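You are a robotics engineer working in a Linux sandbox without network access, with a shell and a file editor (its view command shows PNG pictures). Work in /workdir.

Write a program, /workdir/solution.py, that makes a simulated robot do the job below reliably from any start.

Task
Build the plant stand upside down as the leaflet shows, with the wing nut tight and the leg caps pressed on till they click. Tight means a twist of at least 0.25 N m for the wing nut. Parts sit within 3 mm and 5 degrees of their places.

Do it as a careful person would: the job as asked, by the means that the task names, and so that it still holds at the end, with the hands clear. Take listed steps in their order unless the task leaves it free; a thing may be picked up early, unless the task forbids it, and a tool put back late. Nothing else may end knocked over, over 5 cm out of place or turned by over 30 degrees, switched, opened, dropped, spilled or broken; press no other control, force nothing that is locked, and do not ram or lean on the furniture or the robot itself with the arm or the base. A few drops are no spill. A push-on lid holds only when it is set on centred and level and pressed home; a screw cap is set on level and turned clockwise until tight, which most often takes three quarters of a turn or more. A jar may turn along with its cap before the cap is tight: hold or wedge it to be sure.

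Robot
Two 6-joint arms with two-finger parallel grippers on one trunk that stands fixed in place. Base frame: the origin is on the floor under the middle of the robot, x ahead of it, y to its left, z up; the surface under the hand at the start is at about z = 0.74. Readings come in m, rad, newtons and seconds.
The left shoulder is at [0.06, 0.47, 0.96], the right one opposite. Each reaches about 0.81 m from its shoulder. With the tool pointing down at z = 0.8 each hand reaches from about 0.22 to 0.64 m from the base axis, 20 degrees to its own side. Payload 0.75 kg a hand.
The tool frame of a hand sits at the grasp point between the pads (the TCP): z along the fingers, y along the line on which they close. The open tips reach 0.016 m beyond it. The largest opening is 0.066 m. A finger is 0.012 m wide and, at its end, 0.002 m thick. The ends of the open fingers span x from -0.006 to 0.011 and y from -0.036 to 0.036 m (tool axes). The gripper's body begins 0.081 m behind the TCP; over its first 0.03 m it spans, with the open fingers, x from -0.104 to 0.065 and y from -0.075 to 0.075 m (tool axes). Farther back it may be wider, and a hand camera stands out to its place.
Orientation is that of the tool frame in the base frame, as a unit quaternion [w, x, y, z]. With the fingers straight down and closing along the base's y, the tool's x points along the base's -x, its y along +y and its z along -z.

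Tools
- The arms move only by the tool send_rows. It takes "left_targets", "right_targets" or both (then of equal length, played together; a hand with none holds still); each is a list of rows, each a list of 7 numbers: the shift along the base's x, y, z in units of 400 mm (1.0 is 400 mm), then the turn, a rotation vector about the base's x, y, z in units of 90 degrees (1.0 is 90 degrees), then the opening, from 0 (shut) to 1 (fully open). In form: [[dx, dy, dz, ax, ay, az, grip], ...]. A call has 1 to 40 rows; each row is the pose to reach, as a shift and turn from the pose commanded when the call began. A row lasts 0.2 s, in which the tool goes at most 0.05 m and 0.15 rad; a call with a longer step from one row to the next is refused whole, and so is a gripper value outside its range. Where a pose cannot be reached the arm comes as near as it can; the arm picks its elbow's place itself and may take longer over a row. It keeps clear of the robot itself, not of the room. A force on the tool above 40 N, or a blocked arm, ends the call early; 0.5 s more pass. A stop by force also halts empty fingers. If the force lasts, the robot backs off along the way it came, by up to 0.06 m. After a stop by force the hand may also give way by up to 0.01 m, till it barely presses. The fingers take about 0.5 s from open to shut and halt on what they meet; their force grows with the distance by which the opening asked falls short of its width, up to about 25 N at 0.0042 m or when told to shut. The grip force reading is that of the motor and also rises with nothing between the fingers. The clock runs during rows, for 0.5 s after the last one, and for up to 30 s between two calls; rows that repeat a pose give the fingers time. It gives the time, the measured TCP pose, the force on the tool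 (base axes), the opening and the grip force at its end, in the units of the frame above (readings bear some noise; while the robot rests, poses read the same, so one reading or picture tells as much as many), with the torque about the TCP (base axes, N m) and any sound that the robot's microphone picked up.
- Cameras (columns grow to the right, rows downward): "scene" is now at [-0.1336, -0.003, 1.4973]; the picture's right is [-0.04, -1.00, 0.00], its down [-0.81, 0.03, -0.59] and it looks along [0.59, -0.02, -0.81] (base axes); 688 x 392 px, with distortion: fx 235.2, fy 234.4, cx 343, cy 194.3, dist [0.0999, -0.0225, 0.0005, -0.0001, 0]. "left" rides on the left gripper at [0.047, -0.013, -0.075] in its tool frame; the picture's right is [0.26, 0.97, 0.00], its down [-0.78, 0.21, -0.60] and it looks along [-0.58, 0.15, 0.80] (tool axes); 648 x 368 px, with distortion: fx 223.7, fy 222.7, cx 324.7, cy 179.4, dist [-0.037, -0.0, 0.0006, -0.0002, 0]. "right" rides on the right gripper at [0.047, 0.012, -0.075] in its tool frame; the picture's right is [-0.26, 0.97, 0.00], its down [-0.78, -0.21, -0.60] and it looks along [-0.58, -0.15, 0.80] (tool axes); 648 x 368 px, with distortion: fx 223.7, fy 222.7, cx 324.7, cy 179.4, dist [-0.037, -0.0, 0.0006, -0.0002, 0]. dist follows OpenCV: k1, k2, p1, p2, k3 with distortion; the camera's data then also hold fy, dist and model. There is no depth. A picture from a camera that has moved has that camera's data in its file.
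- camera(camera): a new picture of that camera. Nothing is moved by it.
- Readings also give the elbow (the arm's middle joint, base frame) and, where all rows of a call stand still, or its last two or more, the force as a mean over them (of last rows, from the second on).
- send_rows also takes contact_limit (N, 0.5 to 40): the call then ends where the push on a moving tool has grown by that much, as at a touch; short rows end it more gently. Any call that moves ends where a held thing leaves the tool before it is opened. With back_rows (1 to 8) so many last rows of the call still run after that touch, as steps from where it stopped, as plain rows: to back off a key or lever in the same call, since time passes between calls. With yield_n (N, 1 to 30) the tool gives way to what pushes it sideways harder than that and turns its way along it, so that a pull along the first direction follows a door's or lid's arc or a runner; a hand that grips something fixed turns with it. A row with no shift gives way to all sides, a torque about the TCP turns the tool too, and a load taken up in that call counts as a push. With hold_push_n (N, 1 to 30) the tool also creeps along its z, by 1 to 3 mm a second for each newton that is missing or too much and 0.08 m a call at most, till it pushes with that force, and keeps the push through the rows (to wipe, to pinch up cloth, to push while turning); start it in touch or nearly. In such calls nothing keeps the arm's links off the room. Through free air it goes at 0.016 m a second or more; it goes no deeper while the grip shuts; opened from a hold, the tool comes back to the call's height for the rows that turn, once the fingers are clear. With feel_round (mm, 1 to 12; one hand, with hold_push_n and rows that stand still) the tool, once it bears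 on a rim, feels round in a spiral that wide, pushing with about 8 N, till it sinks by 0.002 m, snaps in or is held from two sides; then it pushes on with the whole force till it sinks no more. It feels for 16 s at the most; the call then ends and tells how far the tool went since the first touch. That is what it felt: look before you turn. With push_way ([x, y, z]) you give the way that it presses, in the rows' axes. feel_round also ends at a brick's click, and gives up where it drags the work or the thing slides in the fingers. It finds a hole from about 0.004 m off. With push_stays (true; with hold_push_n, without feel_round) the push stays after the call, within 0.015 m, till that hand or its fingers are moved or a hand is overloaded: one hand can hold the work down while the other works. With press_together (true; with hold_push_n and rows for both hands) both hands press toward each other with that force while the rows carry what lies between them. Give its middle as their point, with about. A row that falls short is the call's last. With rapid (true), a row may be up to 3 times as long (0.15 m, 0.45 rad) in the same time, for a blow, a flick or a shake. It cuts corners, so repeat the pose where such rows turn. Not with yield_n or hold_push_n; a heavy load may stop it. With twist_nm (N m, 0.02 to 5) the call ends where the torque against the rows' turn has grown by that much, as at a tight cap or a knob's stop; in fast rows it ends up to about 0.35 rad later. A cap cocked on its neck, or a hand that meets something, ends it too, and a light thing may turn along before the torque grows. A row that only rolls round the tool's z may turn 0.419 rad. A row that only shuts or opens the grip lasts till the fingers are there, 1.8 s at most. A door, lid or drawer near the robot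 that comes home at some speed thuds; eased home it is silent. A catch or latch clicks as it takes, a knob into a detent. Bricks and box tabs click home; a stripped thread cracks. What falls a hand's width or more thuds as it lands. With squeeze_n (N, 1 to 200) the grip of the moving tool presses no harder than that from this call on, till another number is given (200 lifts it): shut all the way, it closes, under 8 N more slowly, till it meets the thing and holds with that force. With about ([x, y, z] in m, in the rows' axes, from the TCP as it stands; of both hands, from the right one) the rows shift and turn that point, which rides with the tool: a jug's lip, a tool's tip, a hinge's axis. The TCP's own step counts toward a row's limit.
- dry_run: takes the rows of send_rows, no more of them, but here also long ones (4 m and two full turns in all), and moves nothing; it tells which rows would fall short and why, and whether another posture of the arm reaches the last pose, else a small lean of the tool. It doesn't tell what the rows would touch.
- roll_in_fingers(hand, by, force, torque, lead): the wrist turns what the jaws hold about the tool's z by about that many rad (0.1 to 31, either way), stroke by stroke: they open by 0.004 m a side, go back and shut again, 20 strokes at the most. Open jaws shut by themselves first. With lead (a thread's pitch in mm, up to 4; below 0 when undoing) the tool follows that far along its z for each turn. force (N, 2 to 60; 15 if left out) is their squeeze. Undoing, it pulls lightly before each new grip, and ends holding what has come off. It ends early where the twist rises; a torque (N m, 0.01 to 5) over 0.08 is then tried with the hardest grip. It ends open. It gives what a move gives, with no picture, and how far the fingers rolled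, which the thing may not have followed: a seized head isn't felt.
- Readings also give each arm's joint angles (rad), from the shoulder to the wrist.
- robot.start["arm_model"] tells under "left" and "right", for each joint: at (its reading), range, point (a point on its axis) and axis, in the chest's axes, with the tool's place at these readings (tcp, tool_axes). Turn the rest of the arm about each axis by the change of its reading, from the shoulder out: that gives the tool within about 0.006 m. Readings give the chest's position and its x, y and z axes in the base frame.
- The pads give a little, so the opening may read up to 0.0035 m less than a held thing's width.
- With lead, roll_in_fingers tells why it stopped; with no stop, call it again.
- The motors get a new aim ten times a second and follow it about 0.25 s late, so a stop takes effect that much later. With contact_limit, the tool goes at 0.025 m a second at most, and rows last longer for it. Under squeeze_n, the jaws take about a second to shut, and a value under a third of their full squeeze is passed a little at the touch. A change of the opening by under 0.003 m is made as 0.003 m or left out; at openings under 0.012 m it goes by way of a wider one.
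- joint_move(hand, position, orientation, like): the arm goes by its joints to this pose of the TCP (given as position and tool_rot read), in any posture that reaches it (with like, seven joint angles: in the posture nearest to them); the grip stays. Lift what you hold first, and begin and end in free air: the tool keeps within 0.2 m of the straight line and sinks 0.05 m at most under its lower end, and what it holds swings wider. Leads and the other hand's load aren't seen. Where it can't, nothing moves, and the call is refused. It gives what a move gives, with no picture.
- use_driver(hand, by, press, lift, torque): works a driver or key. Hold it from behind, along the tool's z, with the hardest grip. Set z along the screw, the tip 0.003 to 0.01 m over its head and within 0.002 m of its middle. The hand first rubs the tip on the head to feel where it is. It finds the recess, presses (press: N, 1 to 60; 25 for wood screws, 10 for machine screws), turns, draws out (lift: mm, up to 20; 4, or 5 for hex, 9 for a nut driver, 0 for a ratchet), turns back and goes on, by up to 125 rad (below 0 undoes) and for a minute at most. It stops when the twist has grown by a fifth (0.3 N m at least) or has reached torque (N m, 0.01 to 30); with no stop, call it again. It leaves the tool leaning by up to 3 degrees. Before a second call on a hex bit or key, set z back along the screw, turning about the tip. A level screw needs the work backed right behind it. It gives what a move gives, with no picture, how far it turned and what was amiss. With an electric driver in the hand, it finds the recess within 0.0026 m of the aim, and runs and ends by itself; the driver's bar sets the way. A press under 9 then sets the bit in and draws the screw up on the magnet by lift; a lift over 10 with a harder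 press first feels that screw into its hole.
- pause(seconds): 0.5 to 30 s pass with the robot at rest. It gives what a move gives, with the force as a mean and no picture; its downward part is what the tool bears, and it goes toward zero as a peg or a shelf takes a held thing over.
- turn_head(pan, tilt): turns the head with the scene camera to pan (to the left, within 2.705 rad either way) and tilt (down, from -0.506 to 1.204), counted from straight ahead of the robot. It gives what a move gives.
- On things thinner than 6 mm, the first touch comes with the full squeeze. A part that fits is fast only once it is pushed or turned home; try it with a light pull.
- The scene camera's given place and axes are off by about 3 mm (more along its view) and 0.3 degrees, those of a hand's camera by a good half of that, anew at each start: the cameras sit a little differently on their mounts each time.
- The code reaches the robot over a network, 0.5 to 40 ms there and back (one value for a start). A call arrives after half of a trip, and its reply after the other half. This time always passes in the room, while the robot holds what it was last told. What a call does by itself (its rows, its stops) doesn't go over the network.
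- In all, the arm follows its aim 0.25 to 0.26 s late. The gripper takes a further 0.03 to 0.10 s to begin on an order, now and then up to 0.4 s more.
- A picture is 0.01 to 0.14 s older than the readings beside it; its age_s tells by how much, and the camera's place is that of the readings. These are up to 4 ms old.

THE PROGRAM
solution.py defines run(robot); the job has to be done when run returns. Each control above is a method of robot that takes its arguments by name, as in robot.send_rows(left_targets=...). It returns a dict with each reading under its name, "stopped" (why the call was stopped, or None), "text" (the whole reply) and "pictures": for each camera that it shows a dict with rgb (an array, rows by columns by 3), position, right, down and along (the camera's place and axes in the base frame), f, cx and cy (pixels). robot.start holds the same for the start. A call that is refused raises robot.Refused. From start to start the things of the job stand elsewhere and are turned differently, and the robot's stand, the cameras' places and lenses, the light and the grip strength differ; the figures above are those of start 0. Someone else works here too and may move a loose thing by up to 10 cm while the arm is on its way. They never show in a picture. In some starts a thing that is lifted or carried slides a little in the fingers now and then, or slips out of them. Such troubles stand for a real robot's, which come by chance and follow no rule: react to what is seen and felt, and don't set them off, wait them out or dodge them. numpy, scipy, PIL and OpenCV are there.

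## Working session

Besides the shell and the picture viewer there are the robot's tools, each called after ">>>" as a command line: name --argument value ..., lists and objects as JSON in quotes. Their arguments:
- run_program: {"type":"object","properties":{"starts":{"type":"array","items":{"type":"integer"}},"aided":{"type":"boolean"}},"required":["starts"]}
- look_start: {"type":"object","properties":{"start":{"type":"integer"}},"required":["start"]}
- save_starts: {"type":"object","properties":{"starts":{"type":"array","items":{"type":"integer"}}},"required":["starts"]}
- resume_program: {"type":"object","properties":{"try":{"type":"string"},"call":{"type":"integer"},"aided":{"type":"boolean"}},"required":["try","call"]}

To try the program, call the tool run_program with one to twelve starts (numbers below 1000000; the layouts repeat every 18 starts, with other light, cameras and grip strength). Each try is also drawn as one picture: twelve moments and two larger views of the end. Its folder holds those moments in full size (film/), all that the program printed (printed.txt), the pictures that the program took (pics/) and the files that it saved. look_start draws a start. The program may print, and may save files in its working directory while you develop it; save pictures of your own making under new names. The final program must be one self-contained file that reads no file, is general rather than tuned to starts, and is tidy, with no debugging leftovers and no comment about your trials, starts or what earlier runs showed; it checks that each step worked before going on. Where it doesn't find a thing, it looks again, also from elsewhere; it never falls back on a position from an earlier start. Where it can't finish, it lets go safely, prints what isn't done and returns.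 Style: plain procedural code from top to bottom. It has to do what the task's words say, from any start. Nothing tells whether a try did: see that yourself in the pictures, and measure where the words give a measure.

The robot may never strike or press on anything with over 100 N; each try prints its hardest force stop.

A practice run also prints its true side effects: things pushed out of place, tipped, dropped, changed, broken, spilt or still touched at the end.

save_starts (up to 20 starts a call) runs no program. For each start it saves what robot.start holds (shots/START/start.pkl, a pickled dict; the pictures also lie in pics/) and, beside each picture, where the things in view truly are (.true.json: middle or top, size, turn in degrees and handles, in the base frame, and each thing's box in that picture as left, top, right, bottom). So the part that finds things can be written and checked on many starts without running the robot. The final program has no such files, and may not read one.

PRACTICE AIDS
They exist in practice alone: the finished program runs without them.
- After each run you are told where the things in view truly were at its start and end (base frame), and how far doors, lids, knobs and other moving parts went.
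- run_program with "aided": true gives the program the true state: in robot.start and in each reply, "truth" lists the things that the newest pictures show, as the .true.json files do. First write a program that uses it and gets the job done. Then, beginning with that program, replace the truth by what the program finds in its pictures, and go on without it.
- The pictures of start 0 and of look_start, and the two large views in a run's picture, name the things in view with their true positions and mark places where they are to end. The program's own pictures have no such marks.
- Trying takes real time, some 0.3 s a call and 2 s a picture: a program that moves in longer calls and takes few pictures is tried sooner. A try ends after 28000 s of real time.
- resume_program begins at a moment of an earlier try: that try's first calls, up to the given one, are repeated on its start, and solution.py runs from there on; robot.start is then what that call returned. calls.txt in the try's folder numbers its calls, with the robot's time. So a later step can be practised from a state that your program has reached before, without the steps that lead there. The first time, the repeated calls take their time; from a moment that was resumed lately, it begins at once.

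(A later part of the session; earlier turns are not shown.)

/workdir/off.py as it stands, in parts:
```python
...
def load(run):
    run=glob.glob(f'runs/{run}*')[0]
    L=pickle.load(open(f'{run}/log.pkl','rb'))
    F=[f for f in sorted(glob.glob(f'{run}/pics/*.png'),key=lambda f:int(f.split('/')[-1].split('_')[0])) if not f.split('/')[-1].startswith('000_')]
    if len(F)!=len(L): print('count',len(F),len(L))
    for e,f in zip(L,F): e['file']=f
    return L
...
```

```bash
cd /workdir && cat src/p8_handle.py
```

```text
# ---------------------------------------------------------------- choosing grasps
# A grasp is a tool pose in the frame of a thing. Costs are infinite for what cannot be done.

def grasp_set(yaws, pitches, height, depth, across=0.003):
    """The pads meet on the thing's axis at this height, and the tips reach that much farther."""
    yaw, pitch = (grid.ravel() for grid in np.meshgrid(yaws, pitches))
    axes = pointing_down(yaw, pitch)
    return frame(axes, np.outer(height + 0.0015 * np.abs(np.sin(pitch)), UP) - axes @ (across, 0, TIP[2] - depth))


QUARTERS, ALL_ROUND, PITCHES = np.arange(4) * np.pi / 2, np.arange(16) * np.pi / 8, np.arange(-7, 8) * 0.15
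GRASPS = dict(top=grasp_set(ALL_ROUND, PITCHES, 0.017, 0.007), leg=grasp_set(QUARTERS, PITCHES, 0.105, 0.008),
              disc=grasp_set(ALL_ROUND, PITCHES, 0.0105, 0.004), cap=grasp_set(QUARTERS, PITCHES, 0.0125, 0.004),
              nut=grasp_set((0, np.pi), PITCHES, 0.0072, 0.0035))
DRAGGING_GRASPS = np.concatenate([grasp_set(QUARTERS, PITCHES, 0.055, 0.007),
                                  shifted(grasp_set(QUARTERS[::2], PITCHES, 0.0115, 0.004), (0.072, 0, 0)),
                                  shifted(grasp_set(QUARTERS[1::2], PITCHES, 0.0115, 0.004), (0, 0.072, 0))])
FISHING_GRASPS = grasp_set(ALL_ROUND, PITCHES, 0.0, 0.004)
SCREWING_GRASPS = grasp_set((0, np.pi), [0], 0.0068, 0.0035, 0.0005)
WIDTH = dict(top=0.0098, leg=0.016, disc=0.029, nut=0.0195, cap=0.023)
MASS = dict(top=0.0, leg=0.63, disc=0.06, nut=0.02, cap=0.01)
BALANCE = dict(leg=(0.02, 0.02, 0.03))
TIPPING_HEIGHT = dict(nut=0.0165, cap=CAP_HEIGHT / 2)
FINGER_ROOM, HOVER = 0.022, 0.045


def backed(poses, distance):
    return shifted(poses, -distance * poses[..., :3, 2])


def burden_of(kind, grasps):
    return MASS[kind], place_of(inverse(grasps), BALANCE.get(kind, (0, 0, 0)))


def too_heavy(arm, kind, poses, grasps):
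    """For tool poses with their grasps, whether the shoulder could not raise the thing there."""
    mass, centres = burden_of(kind, grasps)
    if mass < 0.3:
        return np.zeros(poses.shape[:-2], bool)
    return overloaded(arm["hand"], backward(arm["hand"], poses), (mass * 1.05, centres[..., None, :]))


def hand_costs(arm, blocks, poses, width):
    """What it costs to have the open hand at these poses, and to come and go along the fingers."""
    costs = np.full(len(poses), np.inf)
    able = reachable(arm, poses, 0.03) & reachable(arm, backed(poses, HOVER), 0.01)
    if able.any():
        poses, points = poses[able], gripper_points(min(FULL_OPENING, width + FINGER_ROOM))
        gap = np.min([clearance(blocks, apply(backed(poses, back), points)) for back in (0, HOVER / 2, HOVER)], 0)
        floor = apply(poses, points)[..., 2].min(1) - TABLE
        joints = backward(arm["hand"], poses) - arm["offsets"]
        cramp = np.maximum(0, 0.15 - np.minimum(joints - JOINT_LOW, JOINT_HIGH - joints)).sum(1)
        lean = np.arccos(np.clip(-poses[:, 2, 2], -1, 1))
        cost = 60 * np.maximum(0, 0.015 - gap) + 3 * cramp + 0.7 * lean + 0.05 * np.abs(joints[:, 5])
        for bump in arm["bumps"]:
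            cost += 3 * (np.linalg.norm(poses[:, :3] - bump[:3], axis=1) @ (0.08, 0.08, 0.08, 1) < 0.07)
        costs[able] = np.where((gap > 0.002) & (floor > 0.0012), cost, np.inf)
    return costs


def pick_costs(job, arm, thing, grasps, blocks=None, lifting=True):
    poses = thing["pose"] @ grasps
    costs = hand_costs(arm, blocks or obstacles(job), poses, grip_width(thing["kind"], grasps))
    return np.where(lifting & too_heavy(arm, thing["kind"], poses, grasps), np.inf, costs)


def grip_width(kind, grasps):
    """The nut is the wider when its wings come between the pads."""
    return 0.048 if kind == "nut" and np.any(np.abs(grasps[..., 0, 1]) > 0.3) else WIDTH[kind]


# ---------------------------------------------------------------- picking up and setting down

def held_pose(arm):
    return tool_pose(arm) @ arm["hold"]


def holding(arm):
    return abs(arm["opening"] - arm["width"] + 0.0014) < (0.008 if arm["width"] > 0.04 else 0.004)


def pinched(arm, hold):
    """The pose nearest to a hold in which the thing is midway between the pads and its flat sides lie flush with them."""
    axes = hold[:3, :3]
    if arm["load"]["kind"] in ("leg", "cap"):
        face = axes[:, np.abs(axes[1]).argmax()]
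        axes = rotation(np.cross(face, (0, np.sign(face[1]), 0)) / np.sinc(np.arccos(min(1, abs(face[1]))) / np.pi)) @ axes
    return frame(axes, place_of(hold, arm["pinch"]) * (1, 0, 1) - axes @ arm["pinch"])


def check_hold(job, arm, view):
    """See how the thing sits between the pads now: it may have slid or swung, and the nut may have spun."""
    kind, model, camera, hold = arm["load"]["kind"], arm["load"]["model"], inverse(arm["mount"]), pinched(arm, arm["hold"])
    effect = np.kron(np.eye(2), hold[:3, :3])
    effect[:3, 3:] = hold[:3, :3] @ np.cross(np.eye(3), arm["pinch"]).T
    swing, spin = 0.05 if kind == "leg" else 0.006, 0.1 if kind == "nut" else 0.015
    strict, lax = (effect.T @ trust(0.003, 0.0005 * give, 0.003, 0.005 * give, swing, spin) @ effect for give in (0.05, 1))

    def best_of(trials, spreads, handicap):
        fit = max((refine(view, model, camera @ trial, strict, spreads=spreads) for trial in trials), key=merit)
        fit = refine(view, model, fit["pose"], lax, spreads=NARROW)
        return dict(fit, rank=merit(fit) * handicap)

    def better(*fits):
        return max(fits, key=lambda fit: fit["rank"])

    fit, pivot = better(best_of([hold], NARROW, 1), best_of([hold], WIDE, 0.9)), frame(np.eye(3), TIP - (0, 0, 0.005))
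    if kind == "nut" and fit["share"] < 0.88:
        spun = [shifted(hold, (x, 0, 0)) @ upright(0, 0, 0, turn) for x in (-0.002, 0, 0.002) for turn in np.linspace(-0.75, 0.75, 13)]
        fit = better(fit, best_of(spun, WIDE, 0.92))
    if fit["share"] < 0.7:
        slides = [frame(about(1, turn), (0, 0, slide)) for slide in (0, 0.005, 0.01) for turn in np.linspace(-0.3, 0.3, 13)]
        fit = better(fit, best_of([pivot @ slide @ inverse(pivot) @ hold for slide in slides], WIDE, 0.76))
    note("  hold", kind, fit["count"], round(fit["share"], 2), mm(difference(camera @ arm["hold"], fit["pose"]))) if VERBOSE or fit["share"] < 0.7 or np.abs(difference(camera @ arm["hold"], fit["pose"]) * (1, 1, 1, 0.1, 0.1, 0.02)).max() > 0.003 else 0  #D
    if not holding(arm):
        raise Setback("the %s has slipped" % kind)
    good = fit["share"] > (0.45 if np.linalg.norm(difference(camera @ hold, fit["pose"])[:3]) < 0.003 else 0.62)
    if good:
        arm["hold"] = arm["mount"] @ fit["pose"]
    return good


def take_hold(job, arm, thing, grasp):
    """Go to a thing, look, and shut the fingers on it."""
    arm["width"] = grip_width(thing["kind"], grasp)
    travel(job, arm, backed(thing["pose"] @ grasp, HOVER))
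    set_opening(job, arm, arm["width"] + FINGER_ROOM)
    for _ in range(3):
        view = hand_view(job, arm)
        seen = see_again(job, view, thing)
        watch(job, view)
        if tilt_of(thing["pose"]) < 1e-6:
            seen = levelled(seen, seen[2, 3])
        if thing["kind"] == "disc":
            seen = seen @ upright(0, 0, 0, yaw_of(inverse(seen) @ tool_pose(arm) @ inverse(grasp)))
        change = difference(tool_pose(arm), backed(seen @ grasp, HOVER))
        gap = clearance(obstacles(job, [thing]), apply(thing["pose"] @ grasp, gripper_points(arm["opening"]))[None])[0]
        if np.linalg.norm(change * (1, 1, 1, 0.05, 0.05, 0.05)) < 0.008 and gap > 0.001:
            break
        if np.isinf(hand_costs(arm, obstacles(job), (thing["pose"] @ grasp)[None], arm["width"])[0]):
            raise Setback("the %s needs another grasp" % thing["kind"])
        glide(job, arm, backed(seen @ grasp, HOVER))
    glide(job, arm, backed(seen @ grasp, 0.003))
    settle(job, arm, seen @ grasp)
    set_opening(job, arm, 0)
    hold = inverse(tool_pose(arm)) @ seen
    note(" took", arm["hand"], thing["kind"], thing["pose"][:3, 3].round(3), "lean", round(np.arccos(-tool_pose(arm)[2, 2]), 2), "op", arm["opening"], mm(difference(hold @ grasp, np.eye(4))[:3]), "call", job["calls"])  #D
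    if thing["dropped"] and arm["opening"] > 0.003:
        arm["width"] = arm["opening"] + 0.001
    if not holding(arm):
        open_and_leave(job, arm)
        lose(thing)
        raise Setback("the fingers missed the %s" % thing["kind"])
    arm.update(load=thing, grasp=grasp, pinch=place_of(grasp, TIP) if thing["kind"] == "leg" else thing["model"]["middle"])
    arm["hold"] = pinched(arm, hold)


def raise_load(job, arm, height):
    """Lift straight up; where the shoulder is too weak, by the elbow."""
    arm["burden"] = burden_of(arm["load"]["kind"], inverse(arm["hold"]))
    goal = shifted(tool_pose(arm), UP * height)
    if overloaded(arm["hand"], true_joints(arm), arm["burden"]):
        for _ in range(3):
            steer(job, arm, goal, TIP, 0.0001, 0.002)
    else:
        glide(job, arm, goal)


def pick(job, arm, thing, grasp):
    take_hold(job, arm, thing, grasp)
    raise_load(job, arm, 0.015)
    check_hold(job, arm, hand_view(job, arm))


def open_and_leave(job, arm):
    set_opening(job, arm, arm["width"] + FINGER_ROOM)
    glide(job, arm, backed(tool_pose(arm), HOVER))


def let_go(job, arm):
    thing = arm["load"]
    thing["pose"] = at_rest(job, thing, held_pose(arm))
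    arm.update(load=None, burden=NO_BURDEN)
    follow(job, arm, [true_joints(arm)], free=False)
    open_and_leave(job, arm)


def set_down(job, arm, spot):
    travel(job, arm, shifted(spot, UP * 0.014) @ inverse(arm["hold"]))
    view = hand_view(job, arm)
    check_hold(job, arm, view)
    watch(job, view)
    goal = shifted(spot, -UP * 0.002) @ inverse(arm["hold"])
    goal = shifted(goal, UP * max(0, support_height(job, spot[:3, 3]) - apply(goal, gripper_points(arm["opening"]))[:, 2].min()))
    glide(job, arm, goal, 0.008, free=False)
    steer(job, arm, goal, TIP, free=False)
    let_go(job, arm)


def slide(job, arm, spot):
    """Drag what the fingers hold over the table to a spot, making up for the lag of the soft joints."""
    arm["burden"] = burden_of(arm["load"]["kind"], inverse(arm["hold"]))
    start, lag, done = tool_pose(arm), np.zeros(6), 0.0
    way = difference(start, levelled(spot, held_pose(arm)[2, 3]) @ inverse(arm["hold"]))
    stride = 0.02 / max(0.02, np.linalg.norm(way * (1, 1, 1, 0.1, 0.1, 0.1)))
    for _ in range(int(12 + 2 / stride)):
        behind = apart(tool_pose(arm), nudged(start, way * done))
        if done == 1 and behind < 0.005:
            break
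        done = min(1, done + stride * (behind < 0.014))
        joints = backward(arm["hand"], nudged(start, way * done))
        follow(job, arm, [joints + lag], 0.012, free=False)
        lag += joints - true_joints(arm)
    note("  slid", round(done, 2), mm(behind), "steps", _, "lag", mm(lag), arm["force"])  #D


# ---------------------------------------------------------------- moving things to better places

def free_spots(job, thing, rest, keep_free, on_top):
    """Poses on the table, or on the bare top, at which a thing lying this way has room all round."""
    places, blocks = GROUND[::7, ::7].reshape(-1, 3), obstacles(job, [thing]) + keep_free
    size = np.linalg.norm((thing["model"]["points"] - thing["model"]["middle"])[:, :2], axis=1).max()
    places = places[(inside_table(job, places) > size + 0.02) & (places[:, 0] < 0.62)]
    ring = np.vstack([round_edge(0, 0, 0.01, min(radius, 0.05), 16)[:, :3] for radius in (size, size / 2, 0)])
    places = places[clearance(blocks, places[:, None] + ring) > (0.012 if size > 0.04 else 0.028)]
    if on_top:
        raised = apply(job["top"]["pose"], round_edge(0, 0, 0, 0.06, 12)[:, :3])
        places = np.vstack([places, raised[clearance(obstacles(job, [thing, job["top"]]), raised[:, None] + ring) > 0.035]])
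    tipped = shifted(rest, -place_of(rest, thing["model"]["middle"]) * (1, 1, 0))
    spots = (frame(about(2, ALL_ROUND + yaw_of(thing["pose"])), places[:, None]) @ tipped).reshape(-1, 4, 4)
    return spots[clearance(blocks, apply(spots, thing["model"]["points"])) > 0.014] if thing["kind"] == "leg" else spots


def sliding_room(job, arm, thing, grasp, spot):
    """The clearance on the straight way over the table."""
    start = thing["pose"] @ grasp
    poses = np.array([nudged(start, difference(start, spot @ grasp) * share) for share in np.linspace(0, 1, 16)])
    if not reachable(arm, poses).all():
        return -1.0
    points = np.vstack([gripper_points(WIDTH[thing["kind"]]), apply(inverse(grasp), thing["model"]["points"])])
    gaps = clearance(obstacles(job, [thing]), apply(poses, points))
    return (gaps - min(gaps[0] - 0.002, 0.008)).min()


def choose_spot(job, arm, thing, grasps, costs, rest, taker, wanted, keep_free=(), sliding=False):
    """A grasp, and a spot from which the taker can then lift the thing with a wanted grasp."""
    kind, hand, middle = thing["kind"], arm["hand"], thing["model"]["middle"]
    order = np.argsort(costs)[:min(16, np.isfinite(costs).sum())]
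    spots = free_spots(job, thing, rest, list(keep_free), taker is not arm and not job["built"] and kind != "leg")
    if len(order) == 0 or len(spots) == 0:
        return None
    grasps, costs, blocks = grasps[order], costs[order], obstacles(job, [thing])
    later = spots[:, None] @ wanted
    able = reachable(taker, later, 0.1)
    able[able] = ~too_heavy(taker, kind, shifted(later[able], UP * 0.02), wanted[np.nonzero(able)[1]])
    spots = spots[able.any(1) | (len(wanted) == 0)]
    before, after = backward(hand, thing["pose"] @ grasps), backward(hand, spots[:, None] @ grasps)
    places = place_of(spots, middle)
    stretch = np.linalg.norm((places - SHOULDER[taker["hand"]])[:, :2], axis=1)
    total = costs + np.abs(after - before) @ (0, 0, 0, 0.1, 0.1, 0.6 if sliding else 0.1)
    total += (5 * np.linalg.norm(places - place_of(thing["pose"], middle), axis=1) + 6 * np.maximum(0, np.abs(stretch - 0.38) - 0.07))[:, None]
    total[~reachable(arm, spots[:, None] @ grasps, 0.05)] = np.inf
    if sliding:
        start = place_of(thing["pose"], middle)
        gaps = clearance(blocks, np.linspace(start, places, 12, axis=1) * (1, 1, 0) + UP * (TABLE + 0.005))
        total[gaps < gaps.max(initial=0) - 0.004] = np.inf
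    else:
        total[too_heavy(arm, kind, thing["pose"] @ grasps, grasps) & (after[..., 1] < before[:, 1] + 0.03)] = np.inf
    best = np.argsort(total, axis=None)[:min(1500, np.isfinite(total).sum())]
    spot, grasp = np.unravel_index(best, total.shape)
    total = total.ravel()[best] + hand_costs(arm, blocks, spots[spot] @ grasps[grasp], grip_width(kind, grasps))
    for k in np.argsort(total)[:min(400, np.isfinite(total).sum())]:
        if sliding and sliding_room(job, arm, thing, grasps[grasp[k]], spots[spot[k]]) < 0:
            continue
        if len(wanted) == 0 or pick_costs(job, taker, dict(thing, pose=spots[spot[k]]), wanted, blocks).min() < 2:
            return grasps[grasp[k]], spots[spot[k]]
    return None


def relocate(job, arm, thing, taker, wanted, keep_free=(), rest=None, grasps=None):
    """Carry a thing to a better spot, or drag it if it is too heavy out there. False if neither can be done."""
    kind, rest = thing["kind"], RESTS[thing["kind"]][0] if rest is None else rest
    grasps = GRASPS[kind] if grasps is None else grasps
    plan = choose_spot(job, arm, thing, grasps, pick_costs(job, arm, thing, grasps, lifting=len(wanted) > 0), rest, taker, wanted, keep_free)
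    if plan:
        note(" relocate", arm["hand"], kind, "to", plan[1][:3, 3].round(3))  #D
        pick(job, arm, thing, plan[0])
        set_down(job, arm, plan[1])
    elif kind == "leg" and thing["pose"][2, 3] < TABLE + 0.003:
        costs = pick_costs(job, arm, thing, DRAGGING_GRASPS, lifting=False)
        plan = choose_spot(job, arm, thing, DRAGGING_GRASPS, costs, rest, taker, wanted, keep_free, sliding=True)
        if plan:
            note(" drag", arm["hand"], kind, "to", plan[1][:3, 3].round(3))  #D
            take_hold(job, arm, thing, plan[0])
            slide(job, arm, plan[1])
            check_hold(job, arm, hand_view(job, arm))
            let_go(job, arm)
    if plan:
        see_again(job, hand_view(job, arm), thing)
    return plan is not None


def loose(job, kind):
    return [thing for thing in job["things"] if thing["kind"] == kind and thing["pose"] is not None]


def reach_to(arm, thing):
    return np.linalg.norm((thing["pose"][:3, 3] - SHOULDER[arm["hand"]])[:2])


def surroundings(pose, half):
    return [centred_box(half, half, -0.1, 0.2)], pose


def by_stand(job, margin=0.01):
    return [surroundings(job["top"]["pose"], TOP_HALF + margin)] if job["top"]["pose"] is not None else []


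def is_by_stand(job, thing, margin):
    return clearance(by_stand(job, margin), thing["pose"][None, None, :3, 3])[0] < 0


def owner(job, thing):
    """The arm that is to fit a part: the left one takes the disc, the nut and the two legs and caps nearest to it."""
    rank = sum(reach_to(job["left"], other) < reach_to(job["left"], thing) for other in loose(job, thing["kind"]))
    return job["left" if rank < 2 else "right"]


def put_aside(job, thing, keep_free):
    """Move a thing out of the way, with whichever arm can, and leave it in its owner's reach."""
    taker, wanted = owner(job, thing), GRASPS[thing["kind"]][np.abs(GRASPS[thing["kind"]][:, 2, 2]) > 0.999]
    other = job[OTHER_HAND[taker["hand"]]]
    return (relocate(job, taker, thing, taker, wanted, keep_free)
            or relocate(job, other, thing, other if thing["kind"] == "cap" else taker, wanted, keep_free))


def arms_for(job, thing):
    return sorted((job[hand] for hand in HANDS), key=lambda arm: reach_to(arm, thing))


def fish_out(job, thing):
    """Take a small thing that lies awkwardly by its middle, any way round, and leave it in the open."""
    pose, thing["dropped"] = thing["pose"], True
    grasps = inverse(pose) @ shifted(FISHING_GRASPS, place_of(pose, thing["model"]["middle"]))
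    rest, keep_free = shifted(pose, -UP * lowest_of(thing, pose)), by_stand(job, 0.1) + [surroundings(upright(*pose[:3, 3]), 0.01)]
    return any(relocate(job, arm, thing, arm, grasps[FISHING_GRASPS[:, 2, 2] < -0.999], keep_free, rest, grasps) for arm in arms_for(job, thing))


def clear_round(job, arm, thing):
    """Get at a thing that is hemmed in: fish it out, or move away what stands nearest to it on the side of the arm."""
    if thing["kind"] in ("cap", "nut") and fish_out(job, thing):
        return
    others = [near for near in job["things"] if near is not thing and near is not job["top"] and near["pose"] is not None]
    way = thing["pose"][:3, 3] + 0.06 * about(2, np.arctan2(*(SHOULDER[arm["hand"]] - thing["pose"][:3, 3])[1::-1]))[:, 0]
    for near in sorted(others, key=lambda near: np.linalg.norm(near["pose"][:3, 3] - way))[:3]:
        if np.linalg.norm(near["pose"][:3, 3] - way) < 0.17 and put_aside(job, near, by_stand(job) + [surroundings(upright(*way), 0.13)]):
            return
    lose(thing)
    raise Setback("the %s cannot be reached" % thing["kind"])


# ---------------------------------------------------------------- setting up what has fallen over

def on_ground(thing):
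    """A level frame under the middle of a small thing, with x along the axis about which it has tipped."""
    pose = thing["pose"]
    return upright(*place_of(pose, thing["model"]["middle"])[:2], max(TABLE, lowest_of(thing, pose)), np.arctan2(pose[1, 0], pose[0, 0]))


def laid(thing, ground, tilt):
    rest = lying(thing["kind"], 0, tilt)
    return ground @ shifted(rest, -place_of(rest, thing["model"]["middle"]) * (1, 1, 0))


def mouth_is_up(view, cap, pose):
    """Whether a cap that is seen at this pose shows a dark hole inside a lighter rim."""
    lid = frame(on_ground(cap)[:3, :3], place_of(pose, cap["model"]["middle"]) + UP * CAP_HEIGHT / 2)

    def brightness(points):
        return sample(view["image"], project(view, apply(inverse(view["pose"]) @ lid, points))).mean(-1)

    rim = np.array([[(out, along, 0) for along in (-0.003, 0, 0.003)] for out in (0.008, 0.009, 0.01)])
    sides = sorted(brightness(rim @ turn).mean(1).max() for turn in about(2, QUARTERS))
    hole = np.median(brightness(round_edge(0, 0, 0, 0.003, 16)[:, :3]))
    note("  mouth", round(hole, 1), np.round(sides, 1))  #D
    return hole + 2 < 0.65 * (sides[1] + 2)


def feel_cap(job, arm, cap):
    """Find out which face a fallen cap lies on: it is shorter than it is wide. Which end is open, the next look will show."""
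    widths = []
    for quarter in range(2):
        grasps = inverse(cap["pose"]) @ on_ground(cap) @ GRASPS["cap"][quarter::2][np.abs(GRASPS["cap"][quarter::2, 2, 2]) > 0.95]
        costs = pick_costs(job, arm, cap, grasps)
        if np.isinf(costs).all():
            return False
        take_hold(job, arm, cap, grasps[costs.argmin()])
        widths.append(arm["opening"])
        let_go(job, arm)
    view = hand_view(job, arm)
    seen = see_again(job, view, cap)
    note("  felt", mm(widths))  #D
    if abs(widths[0] - widths[1]) < 0.0012:
        cap["pose"] = at_rest(job, cap, laid(cap, on_ground(cap), np.pi * mouth_is_up(view, cap, seen)))
    else:
        poses = [laid(cap, on_ground(cap) @ upright(0, 0, 0, yaw), np.pi / 2) for yaw in QUARTERS[np.argmin(widths)::2]]
        cap["pose"] = max(poses, key=lambda pose: pose[:3, 2] @ cap["pose"][:3, 2])
    cap["dropped"] = False
    return True


def tipping_grasps(thing):
    """Grasps that close along the axis about which a cap or the nut has tipped: the nut by the tips of its wings."""
    pose, ground = thing["pose"], on_ground(thing)
    yaw, pitch = (grid.ravel() for grid in np.meshgrid((-np.pi / 2, np.pi / 2), np.arange(-13, 20) * 0.05))
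    axes = pointing_down(yaw_of(ground) + yaw, pitch)
    poses = frame(axes, place_of(pose, UP * TIPPING_HEIGHT[thing["kind"]]) - axes @ (TIP - UP * 0.004))
    lowest = apply(poses, gripper_points(0.03)[:4])[..., 2].min(1)
    return inverse(pose) @ shifted(poses, np.outer(np.maximum(0, ground[2, 3] + 0.0015 - lowest), UP))


def tip_over(job, arm, thing):
    """Pick a thing up with the hand leaning one way and set it down with the hand leaning the other;
    if there is no room for that, take it to where there is."""
    kind, tilt = thing["kind"], np.arctan2(thing["pose"][2, 1], thing["pose"][2, 2]) % (2 * np.pi)
    grasps = tipping_grasps(thing)
    for turn in (1.45, 1.3):
        rest = lying(kind, 0, tilt - turn)
        able = grasps[apply(rest @ grasps, gripper_points(0.06))[..., 2].min(1) > 0.0015]
        plan = choose_spot(job, arm, thing, able, pick_costs(job, arm, thing, able), rest, arm, able[:0], by_stand(job, 0.06))
        if plan:
            note(" tip", arm["hand"], kind, round(tilt, 2), "to", plan[1][:3, 3].round(3))  #D
            pick(job, arm, thing, plan[0])
            set_down(job, arm, plan[1])
            thing.update(dropped=True, pose=laid(thing, on_ground(dict(thing, pose=plan[1])), np.pi / 2 * (tilt > 2.6)))
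            see_again(job, hand_view(job, arm), thing)
            return True
    return relocate(job, arm, thing, arm, able, by_stand(job, 0.06), lying(kind, 0, tilt), grasps)


def take_stock(job, kinds):
    """Find the things of these kinds, and set up those that have fallen over."""
    for _ in range(12):
        find_missing(job, kinds)
        fallen = [thing for kind in kinds for thing in loose(job, kind) if tilt_of(thing["pose"]) > 1 or (kind == "cap" and thing["dropped"])]
        if not fallen:
            return
        thing, arms = fallen[0], arms_for(job, fallen[0])
        remedy = feel_cap if thing["kind"] == "cap" and thing["dropped"] else tip_over
        if is_by_stand(job, thing, 0.02) or not any(remedy(job, arm, thing) for arm in arms):
            clear_round(job, arms[0], thing)
    raise Setback("the %s does not stand up" % thing["kind"])


# ---------------------------------------------------------------- fetching a part

def make_ready(job, arm, thing, wanted):
    """One move toward having a thing where this arm can lift it with a wanted grasp."""
    if relocate(job, arm, thing, arm, wanted, by_stand(job)):
        return
    if thing["pose"][2, 3] > TABLE + 0.003 and relocate(job, arm, thing, arm, wanted[:0], by_stand(job)):
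        return
    if not relocate(job, job[OTHER_HAND[arm["hand"]]], thing, arm, GRASPS[thing["kind"]][::3]):
        clear_round(job, arm, thing)


def fetch(job, arm, kind, grasps, costs, place):
    """Pick up a loose part for a place, with one of these grasps, the costs of whose later use are given."""
    if np.isinf(costs).all():
        raise Setback("the place of the %s is out of reach" % kind)
    for _ in range(5):
        take_stock(job, ["top", kind])
        things = sorted(loose(job, kind), key=lambda thing: reach_to(arm, thing))
        on_stand = [thing for thing in things if thing["pose"][2, 3] > TABLE + 0.003]
        things = on_stand or things
        totals = np.array([costs + pick_costs(job, arm, thing, grasps, lifting=apart(thing["pose"], place) > 0.015)
                           + 2 * reach_to(arm, thing) for thing in things])
        which, grasp = np.unravel_index(totals.argmin(), totals.shape)
        if np.isfinite(totals.min()) and costs[grasp] < costs.min() + 1.5:
            pick(job, arm, things[which], grasps[grasp])
            return grasp
        make_ready(job, arm, things[0], grasps[np.argsort(costs)[:min(8, (costs < costs.min() + 1).sum())]])
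    raise Setback("the %s cannot be brought within reach" % kind)
```

```bash
cd /workdir && cat ds.py off.py src/dbg.py src/xrun.py; echo ------; cat v/s2.py; echo -----; cat v/s1.py; echo ----; cat v/sc.py
```

```text
"""survey pictures of all runs with the layout's truth"""
from off import *
from sv import surveys
import re,os
S=surveys(); TRUE={s%18:truth_things(d['start']+d['truth']) for s,d in S.items()}
def runs():
    seen=set()
    for d in sorted(glob.glob('runs/0[123]*_start*')):
        name=d.split('/')[1]; s=int(d.split('start')[1])
        if name[:3]<'019' or not os.path.exists(d+'/notes.txt') or not os.path.exists(d+'/log.pkl'): continue
        N=open(d+'/notes.txt').read()
        if not re.search('== get_bearings call 3 ',N) or s in seen: continue
        seen.add(s); m=re.search(r'== place_top call (\d+)',N)
        L=[e for e in load(name) if e['call']<(int(m.group(1)) if m else 150)]
        yield name,s,L
def known(job,s,kinds):
    """put the things of these kinds at their true places (or as the log had them), forget the others"""
    T=list(TRUE[s%18])
    for t in job['things']:
        t.update({'pose':None,'zone':[],'dropped':False,'last place':np.array([.4,0,.74]),'seen before':False})
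        c=[u for u in T if u['kind']==t['kind']]
        if c and t['kind'] in kinds: t['pose']=c[0]['pose']; T=[u for u in T if u is not c[0]]
def middle(t,pose=None): return place_of(t['pose'] if pose is None else pose,t['model']['middle'])
from lib import *
from mont import mont, loadpics
import glob, json
def load(run):
    run=glob.glob(f'runs/{run}*')[0]
    L=pickle.load(open(f'{run}/log.pkl','rb'))
    F=[f for f in sorted(glob.glob(f'{run}/pics/*.png'),key=lambda f:int(f.split('/')[-1].split('_')[0])) if not f.split('/')[-1].startswith('000_')]
    if len(F)!=len(L): print('count',len(F),len(L))
    for e,f in zip(L,F): e['file']=f
    return L
def at(L,call): return min(L,key=lambda e:abs(e['call']+1-call))
def restore(e):
    p=dict(e['picture']); p['rgb']=cv2.imread(e['file'])[...,::-1].copy()
    things=[dict(t,model=MODELS[t['kind']]) for t in e['things']]
    job=dict(things=things,fixtures=e['fixtures'],table=e['table'],built=e['built'],left=dict(load=None),right=dict(load=None),top=things[0])
    for kind,seat in e['built']: job['top']['model']=joined_model(job['top']['model'],placed_model(MODELS[kind],seat))
    if e['arm'] is None:
        v=make_view(p); v['rgb']=p['rgb']; return job,None,v
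    arm=dict(e['arm']); job[arm['hand']]=arm
    if arm['load']: arm['load']=min([t for t in things if t['kind']==arm['load']['kind'] and t['pose'] is not None],key=lambda t:np.abs(t['pose']-arm['load']['pose']).sum())
    v=make_view(p,tool_pose(arm)@arm['mount']); v['blind']=finger_mask(v,arm['mount'],arm['opening']); v['rgb']=p['rgb']; arm['lens']=make_view(p)
    return job,arm,v
def draw(v,items,s=2,gamma=0.7):
    im=cv2.resize((255*(v['rgb'][...,::-1]/255.)**gamma).astype(np.uint8),None,fx=s,fy=s,interpolation=cv2.INTER_CUBIC)
    for model,pose,others in items:
        P,uv,n=visible_edges(v,model,pose,others)
        if len(P)==0: continue
        o,st=nearest_edges(v,uv,n,1)
        for p,a,b in zip(uv,o,st):
            cv2.circle(im,(int((p[0]+.5)*s*16-8),int((p[1]+.5)*s*16-8)),14,(0,255,0) if abs(a)<1 and b>0.06 else (0,0,255),-1,cv2.LINE_AA,4)
    return im
def show(e,s=2,gamma=0.7,fit=True):
    """all known things as fitted"""
    job,arm,v=restore(e); back=inverse(v['pose']); items=[]
    for t in job['things']:
        if arm and arm['load'] is t:
            f=refine(v,t['model'],inverse(arm['mount'])@arm['hold'],trust(.003,.003,.003,.05,.05,.03))
            items.append((t['model'],f['pose'] if fit else inverse(arm['mount'])@arm['hold'],()))
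        elif t['pose'] is not None:
            items.append((t['model'],back@(fit_resting(job,v,t,t['pose'])['pose'] if fit else t['pose']),neighbours(job,v,t)))
    im=draw(v,items,s,gamma); cv2.putText(im,str(e['call']+1),(5,20),0,0.7,(0,255,255),2); return im
import pickle, time
LOG, LAGS, VERBOSE = [], [], False
TROUBLES, NOTES = [], [None]
def note(*a, **k):
    print(*a, **k, file=NOTES[0], flush=True)
def keep_state(job, step):
    if NOTES[0]:
        st = {k: v for k, v in job.items() if k != "robot"}
        st["things"] = [light(t) for t in job["things"]]; st["top"] = None
        for h in HANDS:
            a = job[h]
            st[h] = dict(a, lens={k: v for k, v in a["lens"].items() if k in ("focal", "centre", "dist")}, load=next((i for i, t in enumerate(job["things"]) if t is a["load"]), None))
        pickle.dump((step.__name__, st), open("state_%04d.pkl" % job["calls"], "wb"))
def revive(robot, st):
    job = dict(st, robot=robot)
    job["things"] = [dict(t, model=MODELS[t["kind"]]) for t in st["things"]]; job["top"] = job["things"][0]
    for kind, seat in job["built"]: job["top"]["model"] = joined_model(job["top"]["model"], placed_model(MODELS[kind], seat))
    for h in HANDS:
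        job[h] = dict({"bumps": []}, **st[h]); job[h].update(load=None if st[h]["load"] is None else job["things"][st[h]["load"]], lens=dict(st[h]["lens"], blind=np.zeros((368, 648), bool)))
    return job
def mm(x): return (np.array(x)*1000).round(1)
def light(t): return {k: v for k, v in t.items() if k != "model"}
def record(job, arm, picture):
    a = arm and {k: (light(v) if k == "load" and v else v) for k, v in arm.items() if k != "lens"}
    LOG.append(dict(n=len(LOG), call=job.get("calls"), hand=arm and arm["hand"], arm=a, things=[light(t) for t in job["things"]], built=list(job.get("built", [])),
                    table=job.get("table"), fixtures=job["fixtures"], picture={k: v for k, v in picture.items() if k != "rgb"}))
    job["calls"] = job.get("calls", -1) + 1
def save_log():
    pickle.dump(LOG, open("log.pkl", "wb")); pickle.dump(LAGS, open("lags.pkl", "wb"))
def truth_pose(t):
    R = about(2, np.radians(t['yaw'])); c = np.array(t['centre'], float); c[2] = t['foot_top_z'][0]
    if 'top' in t['name']: c[2] += 0.02
    if 'gold' in t['name']: c += R @ [-0.04, -0.04, 0]
    return frame(R, c)
KINDS = {'oak top': 'top', 'short gold leg': 'leg', 'clamp disc': 'disc', 'wing nut': 'nut', 'leg cap': 'cap'}
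def truth_things(truth):
    out = []
    for t in truth:
        if t['name'] in KINDS:
            P = truth_pose(t)
            if not any(o['kind'] == KINDS[t['name']] and apart(o['pose'], P) < 0.003 for o in out):
                out.append(dict(kind=KINDS[t['name']], pose=P, model=MODELS[KINDS[t['name']]]))
    return out
np.set_printoptions(precision=4, suppress=True, linewidth=200)

_run = run
def run(robot):
    NOTES[0] = open("notes.txt", "w")
    try:
        _run(robot)
    finally:
        save_log(); print(len(TROUBLES), "setbacks")
------
import sys; sys.path.insert(0,'.')
from ds import *
import lib
def bright(v,blur,gain):
    im=np.minimum(255,gain*cv2.GaussianBlur(v['image'],(0,0),blur))
    return {**{k:v[k] for k in ('pose','focal','centre','dist','blind')},'image':im,'colours':colours(v),'grain':np.median(colour_step(np.diff(im[::4],axis=1))[im[::4,1:].mean(2)<150])}
def region(job,v,t,pose):
    inner=outline_mask(v,[apply(inverse(v['pose'])@pose,box_corners(b)) for b in t['model']['boxes']])
    ring=(cv2.dilate(inner,np.ones((13,13),np.uint8))>cv2.dilate(inner,np.ones((5,5),np.uint8)))
    own=PATCHES[t['kind']][0]; c=colours(v); ins=(inner>0)&~v['blind']; rr=ring&~v['blind']; g=v['image'].mean(2)
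    if ins.sum()==0 or rr.sum()==0: return [0]*6
    return [(c[ins]==own).mean(),(c[rr]!=own).sum()/ring.sum(),(c[rr]==GREEN).sum()/ring.sum(),np.median(g[ins]),np.median(g[rr]),np.percentile(g[ins],90)]
out=[]
for i,(name,s,L) in enumerate(runs()):
    if i%2!=int(sys.argv[1]): continue
    job,_,v=restore(L[0]); known(job,s,[]); find_table(job,v); find_fixtures(job,v); table,fix=job['table'],job['fixtures']
    for e in [e for e in L if e['arm'] is not None and e['arm']['calibrated']][:14]:
        job,arm,v=restore(e); job.update(table=table,fixtures=fix); known(job,s,['top','leg','disc']); eye=v['pose'][:3,3]
        cap,nut=job['things'][7],job['things'][6]; B=None
        for p in patches(job,v,'cap'):
            if np.linalg.norm(p-eye)>0.45: continue
            T=min([t for t in TRUE[s%18] if t['kind'] in('cap','nut')],key=lambda t:np.linalg.norm((middle(t)-p)[:2])); d=np.linalg.norm((middle(T)-p)[:2])
            row=dict(s=s,name=name,call=e['call']+1,p=p,d=d,kind=T['kind'] if d<0.025 else 'none',dist=np.linalg.norm(p-eye))
            uv=project(v,apply(inverse(v['pose']),p[None]))[0].astype(int); r=int(0.03*223/row['dist'])
            row['light']=np.percentile(v['image'][max(0,uv[1]-r):uv[1]+r,max(0,uv[0]-r):uv[0]+r].mean(2),60)
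            opts=[('cap',cap,v),('nut',nut,v)]
            if row['light']<50:
                B=B or [bright(v,0.8,3),bright(v,1.3,4)]
                opts+=[('cap1',cap,B[0]),('cap2',cap,B[1])]
            for key,t,w in opts:
                f=fit_patch(job,w,t,p); P=at_rest(job,t,f['pose'],eye); df=difference(P,T['pose'])
                row[key]=[f['count'],f['share'],apart(P,T['pose']),abs((df[5]+np.pi/4)%(np.pi/2)-np.pi/4)]+region(job,v,t,P)
            out.append(row)
pickle.dump(out,open(f'v/s2_{sys.argv[1]}.pkl','wb'))
-----
import sys; sys.path.insert(0,'.')
from ds import *
import lib
print({k:len(v) for k,v in TRUE.items()})
out=[]
for i,(name,s,L) in enumerate(runs()):
    if i%2!=int(sys.argv[1]): continue
    job,_,v=restore(L[0]); known(job,s,['top']); find_table(job,v); find_fixtures(job,v); thing=job['things'][1]
    for p in patches(job,v,'leg'):
        T=min([t for t in TRUE[s%18] if t['kind']=='leg'],key=lambda t:np.linalg.norm((middle(t)-p)[:2])); d=np.linalg.norm((middle(T)-p)[:2])
        pose=shifted(np.eye(4),np.r_[(p-thing['model']['middle'])[:2],TABLE]); row=[s,d]
        for blur in (2,1.2):
            tr=sweep(v,thing['model'],pose,0.03,np.linspace(-np.pi,np.pi,65),blur)[:3]
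            for sp in (WIDE,(2.5,1.5,1,1),NARROW):
                f=max((refine(v,thing['model'],inverse(v['pose'])@t,resting_prior(t,1),neighbours(job,v,thing),sp) for t in tr),key=merit)
                P=at_rest(job,thing,v['pose']@f['pose'],v['pose'][:3,3])
                row+=[f['count'],f['share'],apart(P,T['pose']),abs(difference(P,T['pose'])[5])]
        out.append(row)
np.save(f'v/s1_{sys.argv[1]}.npy',np.array(out))
----
import sys; sys.path.insert(0,'.')
from off import *
import lib
lib.VERBOSE=True
ims=[]
for r in sys.argv[1:]:
    L=load(r); job,arm,v=restore(L[0]); print(r)
    find_table(job,v); find_fixtures(job,v); find_things(job,v,('top','leg','disc'))
    back=inverse(v['pose'])
    im=draw(v,[(t['model'],back@t['pose'],()) for t in job['things'] if t['pose'] is not None],3)[120:780,390:1680]
    col=np.array([(0,160,0),(128,128,128),(0,140,255)],np.uint8)[colours(v)]
    ims.append(np.hstack([cv2.resize(im,(860,440),interpolation=cv2.INTER_AREA),cv2.resize(col[40:260,130:560],(860,440),interpolation=cv2.INTER_NEAREST)]))
cv2.imwrite('v/a.png',np.vstack(ims))
```

```bash
cd /workdir && cat v/s2r.py; python - <<'E'
import pickle,numpy as np,collections
R=pickle.load(open('v/s2_0.pkl','rb'))+pickle.load(open('v/s2_1.pkl','rb'))
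print(len(R),collections.Counter(r['kind'] for r in R), len({r['s'] for r in R}))
np.set_printoptions(precision=2,suppress=True,linewidth=200)
for k in ('cap','nut','none'):
    A=np.array([r['cap']+r['nut'][:2]+[r['dist'],r['light']] for r in R if r['kind']==k and not (k=='none' and r['s']%18==7)])
    print(k,len(A)); print('   count share apart yaw inside ringnot ringgreen gin gring g90 nutcount nutshare dist light')
    for q in (1,5,10,50,90,95,99): print(q,np.percentile(A,q,axis=0))
E
cat src/p5_ways.py
```

```text
import pickle,numpy as np
np.set_printoptions(precision=2,suppress=True,linewidth=200)
R=sum([pickle.load(open(f'v/s2_{k}.pkl','rb')) for k in (0,1)],[]); print(len(R),len({r['s'] for r in R}))
def conv(f): return f[1]>0.66 and f[0]>=25
def so(f): return f[5]>0.7 and f[6]>0.4
for kind in ('cap','nut','none'):
    for lo,hi in ((0,25),(25,35),(35,50),(50,300)):
        X=[r for r in R if r['kind']==kind and lo<=r['light']<hi]
        if not X: continue
        print(kind,lo,hi,len(X),end=' | ')
        for key in ('cap','nut','cap1','cap2'):
            F=np.array([r[key] for r in X if key in r])
            if len(F): print(key,'sh',np.percentile(F[:,1],[10,50,90,100]),'acc',sum(conv(f) and so(f) for f in F),'conv',sum(conv(f) for f in F),'yaw',np.percentile(F[:,3],[50,90]) if kind=='cap' and key!='nut' else '',end=' | ')
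        print()
print('nut taken for cap');  [print(r['name'],r['call'],round(r['dist'],2),np.array(r['cap']),np.array(r['nut'][:2])) for r in R if r['kind']=='nut' and conv(r['cap']) and so(r['cap'])][:0]
print('cap taken for nut');  [print(r['name'],r['call'],round(r['dist'],2),np.array(r['nut']),np.array(r['cap'][:2])) for r in R if r['kind']=='cap' and conv(r['nut']) and so(r['nut'])][:0]
print('none taken');  [print(r['name'],r['call'],r['p'],k,np.array(r[k])) for r in R if r['kind']=='none' for k in ('cap','nut','cap1','cap2') if k in r and conv(r[k]) and so(r[k])][:0]
F=np.array([r['cap'] for r in R if r['kind']=='cap' and conv(r['cap'])]); print('caps inside',np.percentile(F[:,4],[0,1,5,50]),'ring',np.percentile(F[:,5],[1,5,50]),'ratio',np.percentile(F[:,7]/F[:,8],[1,50,99,100]))
F=np.array([r['nut'] for r in R if r['kind']=='nut' and conv(r['nut'])]); print('nuts inside',np.percentile(F[:,4],[0,1,5,50,99]),'ring',np.percentile(F[:,5],[1,5,50]),'ratio',np.percentile(F[:,7]/F[:,8],[1,50,99,100]))
457 Counter({'cap': 289, 'none': 103, 'nut': 65}) 47
cap 289
   count share apart yaw inside ringnot ringgreen gin gring g90 nutcount nutshare dist light
1 [44.4   0.45  0.    0.    0.44  0.57  0.57 11.08 15.53 16.87 30.88  0.23  0.26 17.37]
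5 [56.4   0.79  0.    0.    0.52  0.74  0.74 19.78 34.92 26.21 35.    0.26  0.27 25.09]
10 [63.8   0.82  0.    0.    0.56  0.84  0.84 21.94 41.94 29.6  37.    0.28  0.29 32.71]
50 [88.    0.92  0.    0.01  0.67  1.    1.   32.45 59.88 43.38 51.    0.38  0.34 56.83]
90 [97.    0.98  0.01  0.04  0.81  1.    1.   58.65 77.64 69.15 61.    0.46  0.41 78.11]
95 [99.6   1.    0.01  0.05  0.84  1.    1.   71.4  84.93 90.73 64.    0.48  0.43 85.99]
99 [102.     1.     0.01   0.23   0.9    1.     1.    93.63  96.16 119.94  70.     0.57   0.45  99.97]
nut 65
   count share apart yaw inside ringnot ringgreen gin gring g90 nutcount nutshare dist light
1 [28.2   0.34  0.    0.02  0.15  0.47  0.47 36.97 42.71 76.73 84.28  0.7   0.27 44.25]
5 [34.2   0.4   0.    0.07  0.25  0.81  0.81 42.4  47.14 85.51 91.8   0.78  0.28 50.79]
10 [40.    0.42  0.    0.12  0.27  0.86  0.86 51.74 59.09 90.02 95.    0.79  0.29 59.39]
50 [ 48.     0.5    0.01   0.53   0.36   0.96   0.95  81.94  83.04 123.16 116.     0.89   0.34  83.19]
90 [ 58.     0.61   0.02   0.73   0.48   0.99   0.99 104.78 111.72 185.96 126.6    0.93   0.41 111.68]
95 [ 61.8    0.66   0.02   0.76   0.5    0.99   0.99 117.96 122.82 208.72 128.6    0.94   0.42 122.34]
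99 [ 68.32   0.72   0.02   0.78   0.52   1.     1.   126.02 140.57 231.31 132.     0.96   0.44 142.54]
none 100
   count share apart yaw inside ringnot ringgreen gin gring g90 nutcount nutshare dist light
1 [ 0.99  0.01  0.06  0.02  0.    0.33  0.    9.55 36.92 39.77  0.    0.    0.28 13.22]
5 [ 7.95  0.08  0.08  0.05  0.03  0.45  0.11 42.61 42.94 50.23  8.85  0.06  0.32 46.48]
10 [11.9   0.14  0.11  0.08  0.07  0.54  0.21 49.39 48.77 62.32 15.9   0.13  0.33 57.6 ]
50 [ 49.     0.5    0.23   0.36   0.52   0.73   0.43 102.45  85.43 148.05  52.5    0.44   0.39 103.71]
90 [ 63.1    0.65   0.39   0.71   0.94   0.97   0.8  174.95 119.84 228.14  73.2    0.58   0.44 172.07]
95 [ 70.05   0.69   0.41   0.75   0.99   0.99   0.97 217.03 132.91 243.39  77.     0.61   0.44 201.42]
99 [ 74.01   0.75   0.47   0.78   1.     1.     1.   244.42 137.42 249.79  78.01   0.63   0.45 230.78]
# ---------------------------------------------------------------- keeping clear
# A block is a list of boxes with a pose.

TRUNK = ([(-0.3, 0.14, -0.6, 0.6, 0.0, 0.95), (-0.3, 0.176, -0.7, 0.7, 0.0, 0.855)], np.eye(4))


def obstacles(job, without=()):
    blocks = job["fixtures"] + [TRUNK]
    for thing in job["things"]:
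        if all(thing is not other for other in without):
            blocks = blocks + (thing["zone"] if thing["pose"] is None else [(thing["model"]["boxes"], thing["pose"])])
    return blocks


def clearance(blocks, points):
    """For each set of points (sets, points, 3), the distance to the nearest box, up to 5 cm."""
    gap = np.full(len(points), 0.05)
    low, high = points.min(1) - 0.05, points.max(1) + 0.05
    for boxes, pose in blocks:
        boxes = np.array(boxes)
        first, last = boxes[:, ::2].min(0), boxes[:, 1::2].max(0)
        middle, half = place_of(pose, (first + last) / 2), np.abs(pose[:3, :3]) @ (last - first) / 2
        sets = np.flatnonzero(np.all((high > middle - half) & (low < middle + half), axis=1))
        local = apply(inverse(pose), points[sets])
        near = np.all((local > first - 0.05) & (local < last + 0.05), axis=-1)
        local, distance = local[near], 0.05
        for box in boxes:
            outside = np.maximum(box[::2] - local, local - box[1::2])
            distance = np.minimum(distance, np.linalg.norm(np.maximum(outside, 0), axis=1) + np.minimum(outside.max(1), 0))
        np.minimum.at(gap, sets[np.nonzero(near)[0]], distance)
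    return gap


def room(blocks, poses, points):
    """Clearance of points that ride with the tool, from the table too."""
    placed = apply(poses, points)
    return np.minimum(clearance(blocks, placed), placed[..., 2].min(1) - TABLE)


def hand_points(arm):
    points = gripper_points(max(arm["opening"], arm["grip"] * FULL_OPENING))
    return np.vstack([points, apply(arm["hold"], arm["load"]["model"]["points"])]) if arm["load"] else points


def route(arm, start, goal, height, side, timing):
    """Joint angles along a way that rises, swings round the shoulder by a point to one side, and sinks."""
    hand, shoulder = arm["hand"], SHOULDER[arm["hand"]]
    ends = forward(hand, np.array([start, goal]))[:, :3, 3] - shoulder
    share = np.linspace(0, 1, 25)
    across = np.interp(share, (0.12, 0.88), (0, 1))
    bearing = np.interp(across, (0, 1), np.arctan2(ends[:, 1], ends[:, 0]))
    places = np.interp(across, (0, 1), np.hypot(ends[:, 0], ends[:, 1]))[:, None] * about(2, bearing)[..., 0]
    places += np.interp(across, (0, 0.4, 0.6, 1), (0, 1, 1, 0))[:, None] * side
    if height < 0:
        places[:, 2] = np.interp(share, (0.2, 0.45, 0.55, 0.8), (ends[0, 2], *[ends[:, 2].min()] * 2, ends[1, 2]))
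    else:
        places[:, 2] = np.interp(share, (0, 0.12, 0.88, 1), (ends[0, 2], *[ends[:, 2].max() + height] * 2, ends[1, 2]))
    axes = forward(hand, start + np.interp(share, timing, (0, 1))[:, None] * (goal - start))[:, :3, :3]
    wrists = places - HAND_LENGTH * axes[..., 2]
    longest = np.linalg.norm(wrist_of(forward(hand, JOINT_LOW + arm["offsets"])) - shoulder)
    radius = np.linalg.norm(wrists[:, :2], axis=1)
    wrists[:, :2] *= (np.clip(radius, 0.2, np.sqrt(np.maximum(longest ** 2 - wrists[:, 2] ** 2, 0.04))) / radius)[:, None]
    track = backward(hand, frame(axes, shoulder + wrists + HAND_LENGTH * axes[..., 2]))
    track[0], track[-1] = start, goal
    return track


def drivable(arm, track):
    readings, steps = track[1:-1] - arm["offsets"], np.diff(track, axis=0)
    if np.abs(steps).max() > 1.6 or np.any((readings < JOINT_LOW - 0.02) | (readings > JOINT_HIGH + 0.02)):
        return False
    return arm["burden"][0] < 0.3 or np.minimum(steps[:, 1], 0) @ overloaded(arm["hand"], track[:-1], arm["burden"]) > -0.012


def find_way(job, arm, goal):
    """The cheapest way with room to spare, or else the roomiest, with the share of room it lacks. A load is carried low."""
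    hand, blocks, points = arm["hand"], obstacles(job, [arm["load"]]), hand_points(arm)
    start, end = true_joints(arm), backward(hand, goal)
    sides = [np.zeros(3)] + [reach * about(2, angle)[:, 0] for reach in (0.06, 0.13) for angle in np.arange(8) * np.pi / 4]
    options = [(max(height, -0.01) * (3 if arm["load"] else 0.3) + np.linalg.norm(side) + 0.01 * k, height, side, timing)
               for height in (-1, 0, 0.015, 0.035, 0.07, 0.11, 0.15, 0.2) for side in sides
               for k, timing in enumerate([(0.12, 0.88), (0.42, 0.58), (0.12, 0.4), (0.6, 0.88)])]
    ends = room(blocks, forward(hand, np.array([start, end])), points)
    best = (-0.75, None)
    for _, height, side, timing in sorted(options, key=lambda option: option[0]):
        track = route(arm, start, end, height, side, timing)
        if not drivable(arm, track):
            continue
        for count in (9, 25, 97):
            steps = np.linspace(0, len(track) - 1, count)
            poses = forward(hand, np.array([np.interp(steps, np.arange(len(track)), joint) for joint in track.T]).T)
            gone = np.linalg.norm(poses[:, None, :3] - poses[[0, -1], :3], axis=2) @ (0.05, 0.05, 0.05, 1)
            wanted = np.minimum((ends - 0.003 + 0.15 * gone).min(1), 0.012 if arm["load"] else 0.025)
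            spare = ((room(blocks, poses, points) - wanted) / np.maximum(wanted, 0.008)).min()
            if spare <= best[0]:
                break
        else:
            best = (spare, track)
            if spare >= 0:
                break
    if best[0] < 0: note("tight way", hand, round(best[0], 2))  #D
    return best


def travel(job, arm, goal):
    """Go to a pose round whatever is in the way, with the other arm parked."""
    if not job[OTHER_HAND[arm["hand"]]]["parked"]:
        park(job, job[OTHER_HAND[arm["hand"]]])
    spare, track = find_way(job, arm, goal)
    if spare < -0.3 and not arm["load"] and not arm["parked"]:
        park(job, arm)
        spare, track = find_way(job, arm, goal)
    drive(job, arm, track)


def among_legs(job, arm, track):
    """Whether a way leads low past a loose leg, which the hand could knock over if it has been moved."""
    points = apply(forward(arm["hand"], np.array(track)), hand_points(arm)).reshape(-1, 3)
    points = points[points[:, 2] < TABLE + POST_HEIGHT + 0.005]
    return len(points) > 0 and any(np.linalg.norm(points[:, :2] - leg["pose"][:2, 3], axis=1).min() < 0.1
                                   for leg in loose(job, "leg") if leg is not arm["load"])


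def drive(job, arm, track):
    """Follow a way; among loose legs, a stretch at a time and with a look round after each."""
    if track is None:
        raise Setback("there is no free way for the %s arm" % arm["hand"])
    kept = [track[0]]
    for joints in track[1:-1]:
        if np.abs(joints - kept[-1]).max() > 0.02:
            kept.append(joints)
    kept, done, arm["parked"] = kept + [track[-1]], 0, False
    gone = np.r_[0, np.cumsum(np.linalg.norm(np.diff(forward(arm["hand"], np.array(kept))[:, :3, 3], axis=0), axis=1))]
    for k in range(1, len(kept) - 1):
        if gone[k] > gone[done] + 0.11 and gone[k] < gone[-1] - 0.04 and arm["burden"][0] < 0.3 and among_legs(job, arm, kept[k:k + 7]):
            follow(job, arm, kept[done + 1:k + 1], 0.025 if arm["load"] else 0.04)
            watch(job, hand_view(job, arm))
            watch(job, scene_view(job, clear=False))
            done = k
    follow(job, arm, kept[done + 1:], 0.025 if arm["load"] else 0.04)


def park(job, arm):
    """Fold the arm beside its shoulder, out of the scene camera's view."""
    if not arm["parked"]:
        outward = np.sign(SHOULDER[arm["hand"]][1]) * 0.55
        goal = frame(pointing_down(outward), SHOULDER[arm["hand"]] + about(2, outward) @ (0.25, 0, 0.06))
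        drive(job, arm, find_way(job, arm, goal)[1])
        arm["parked"] = True
```

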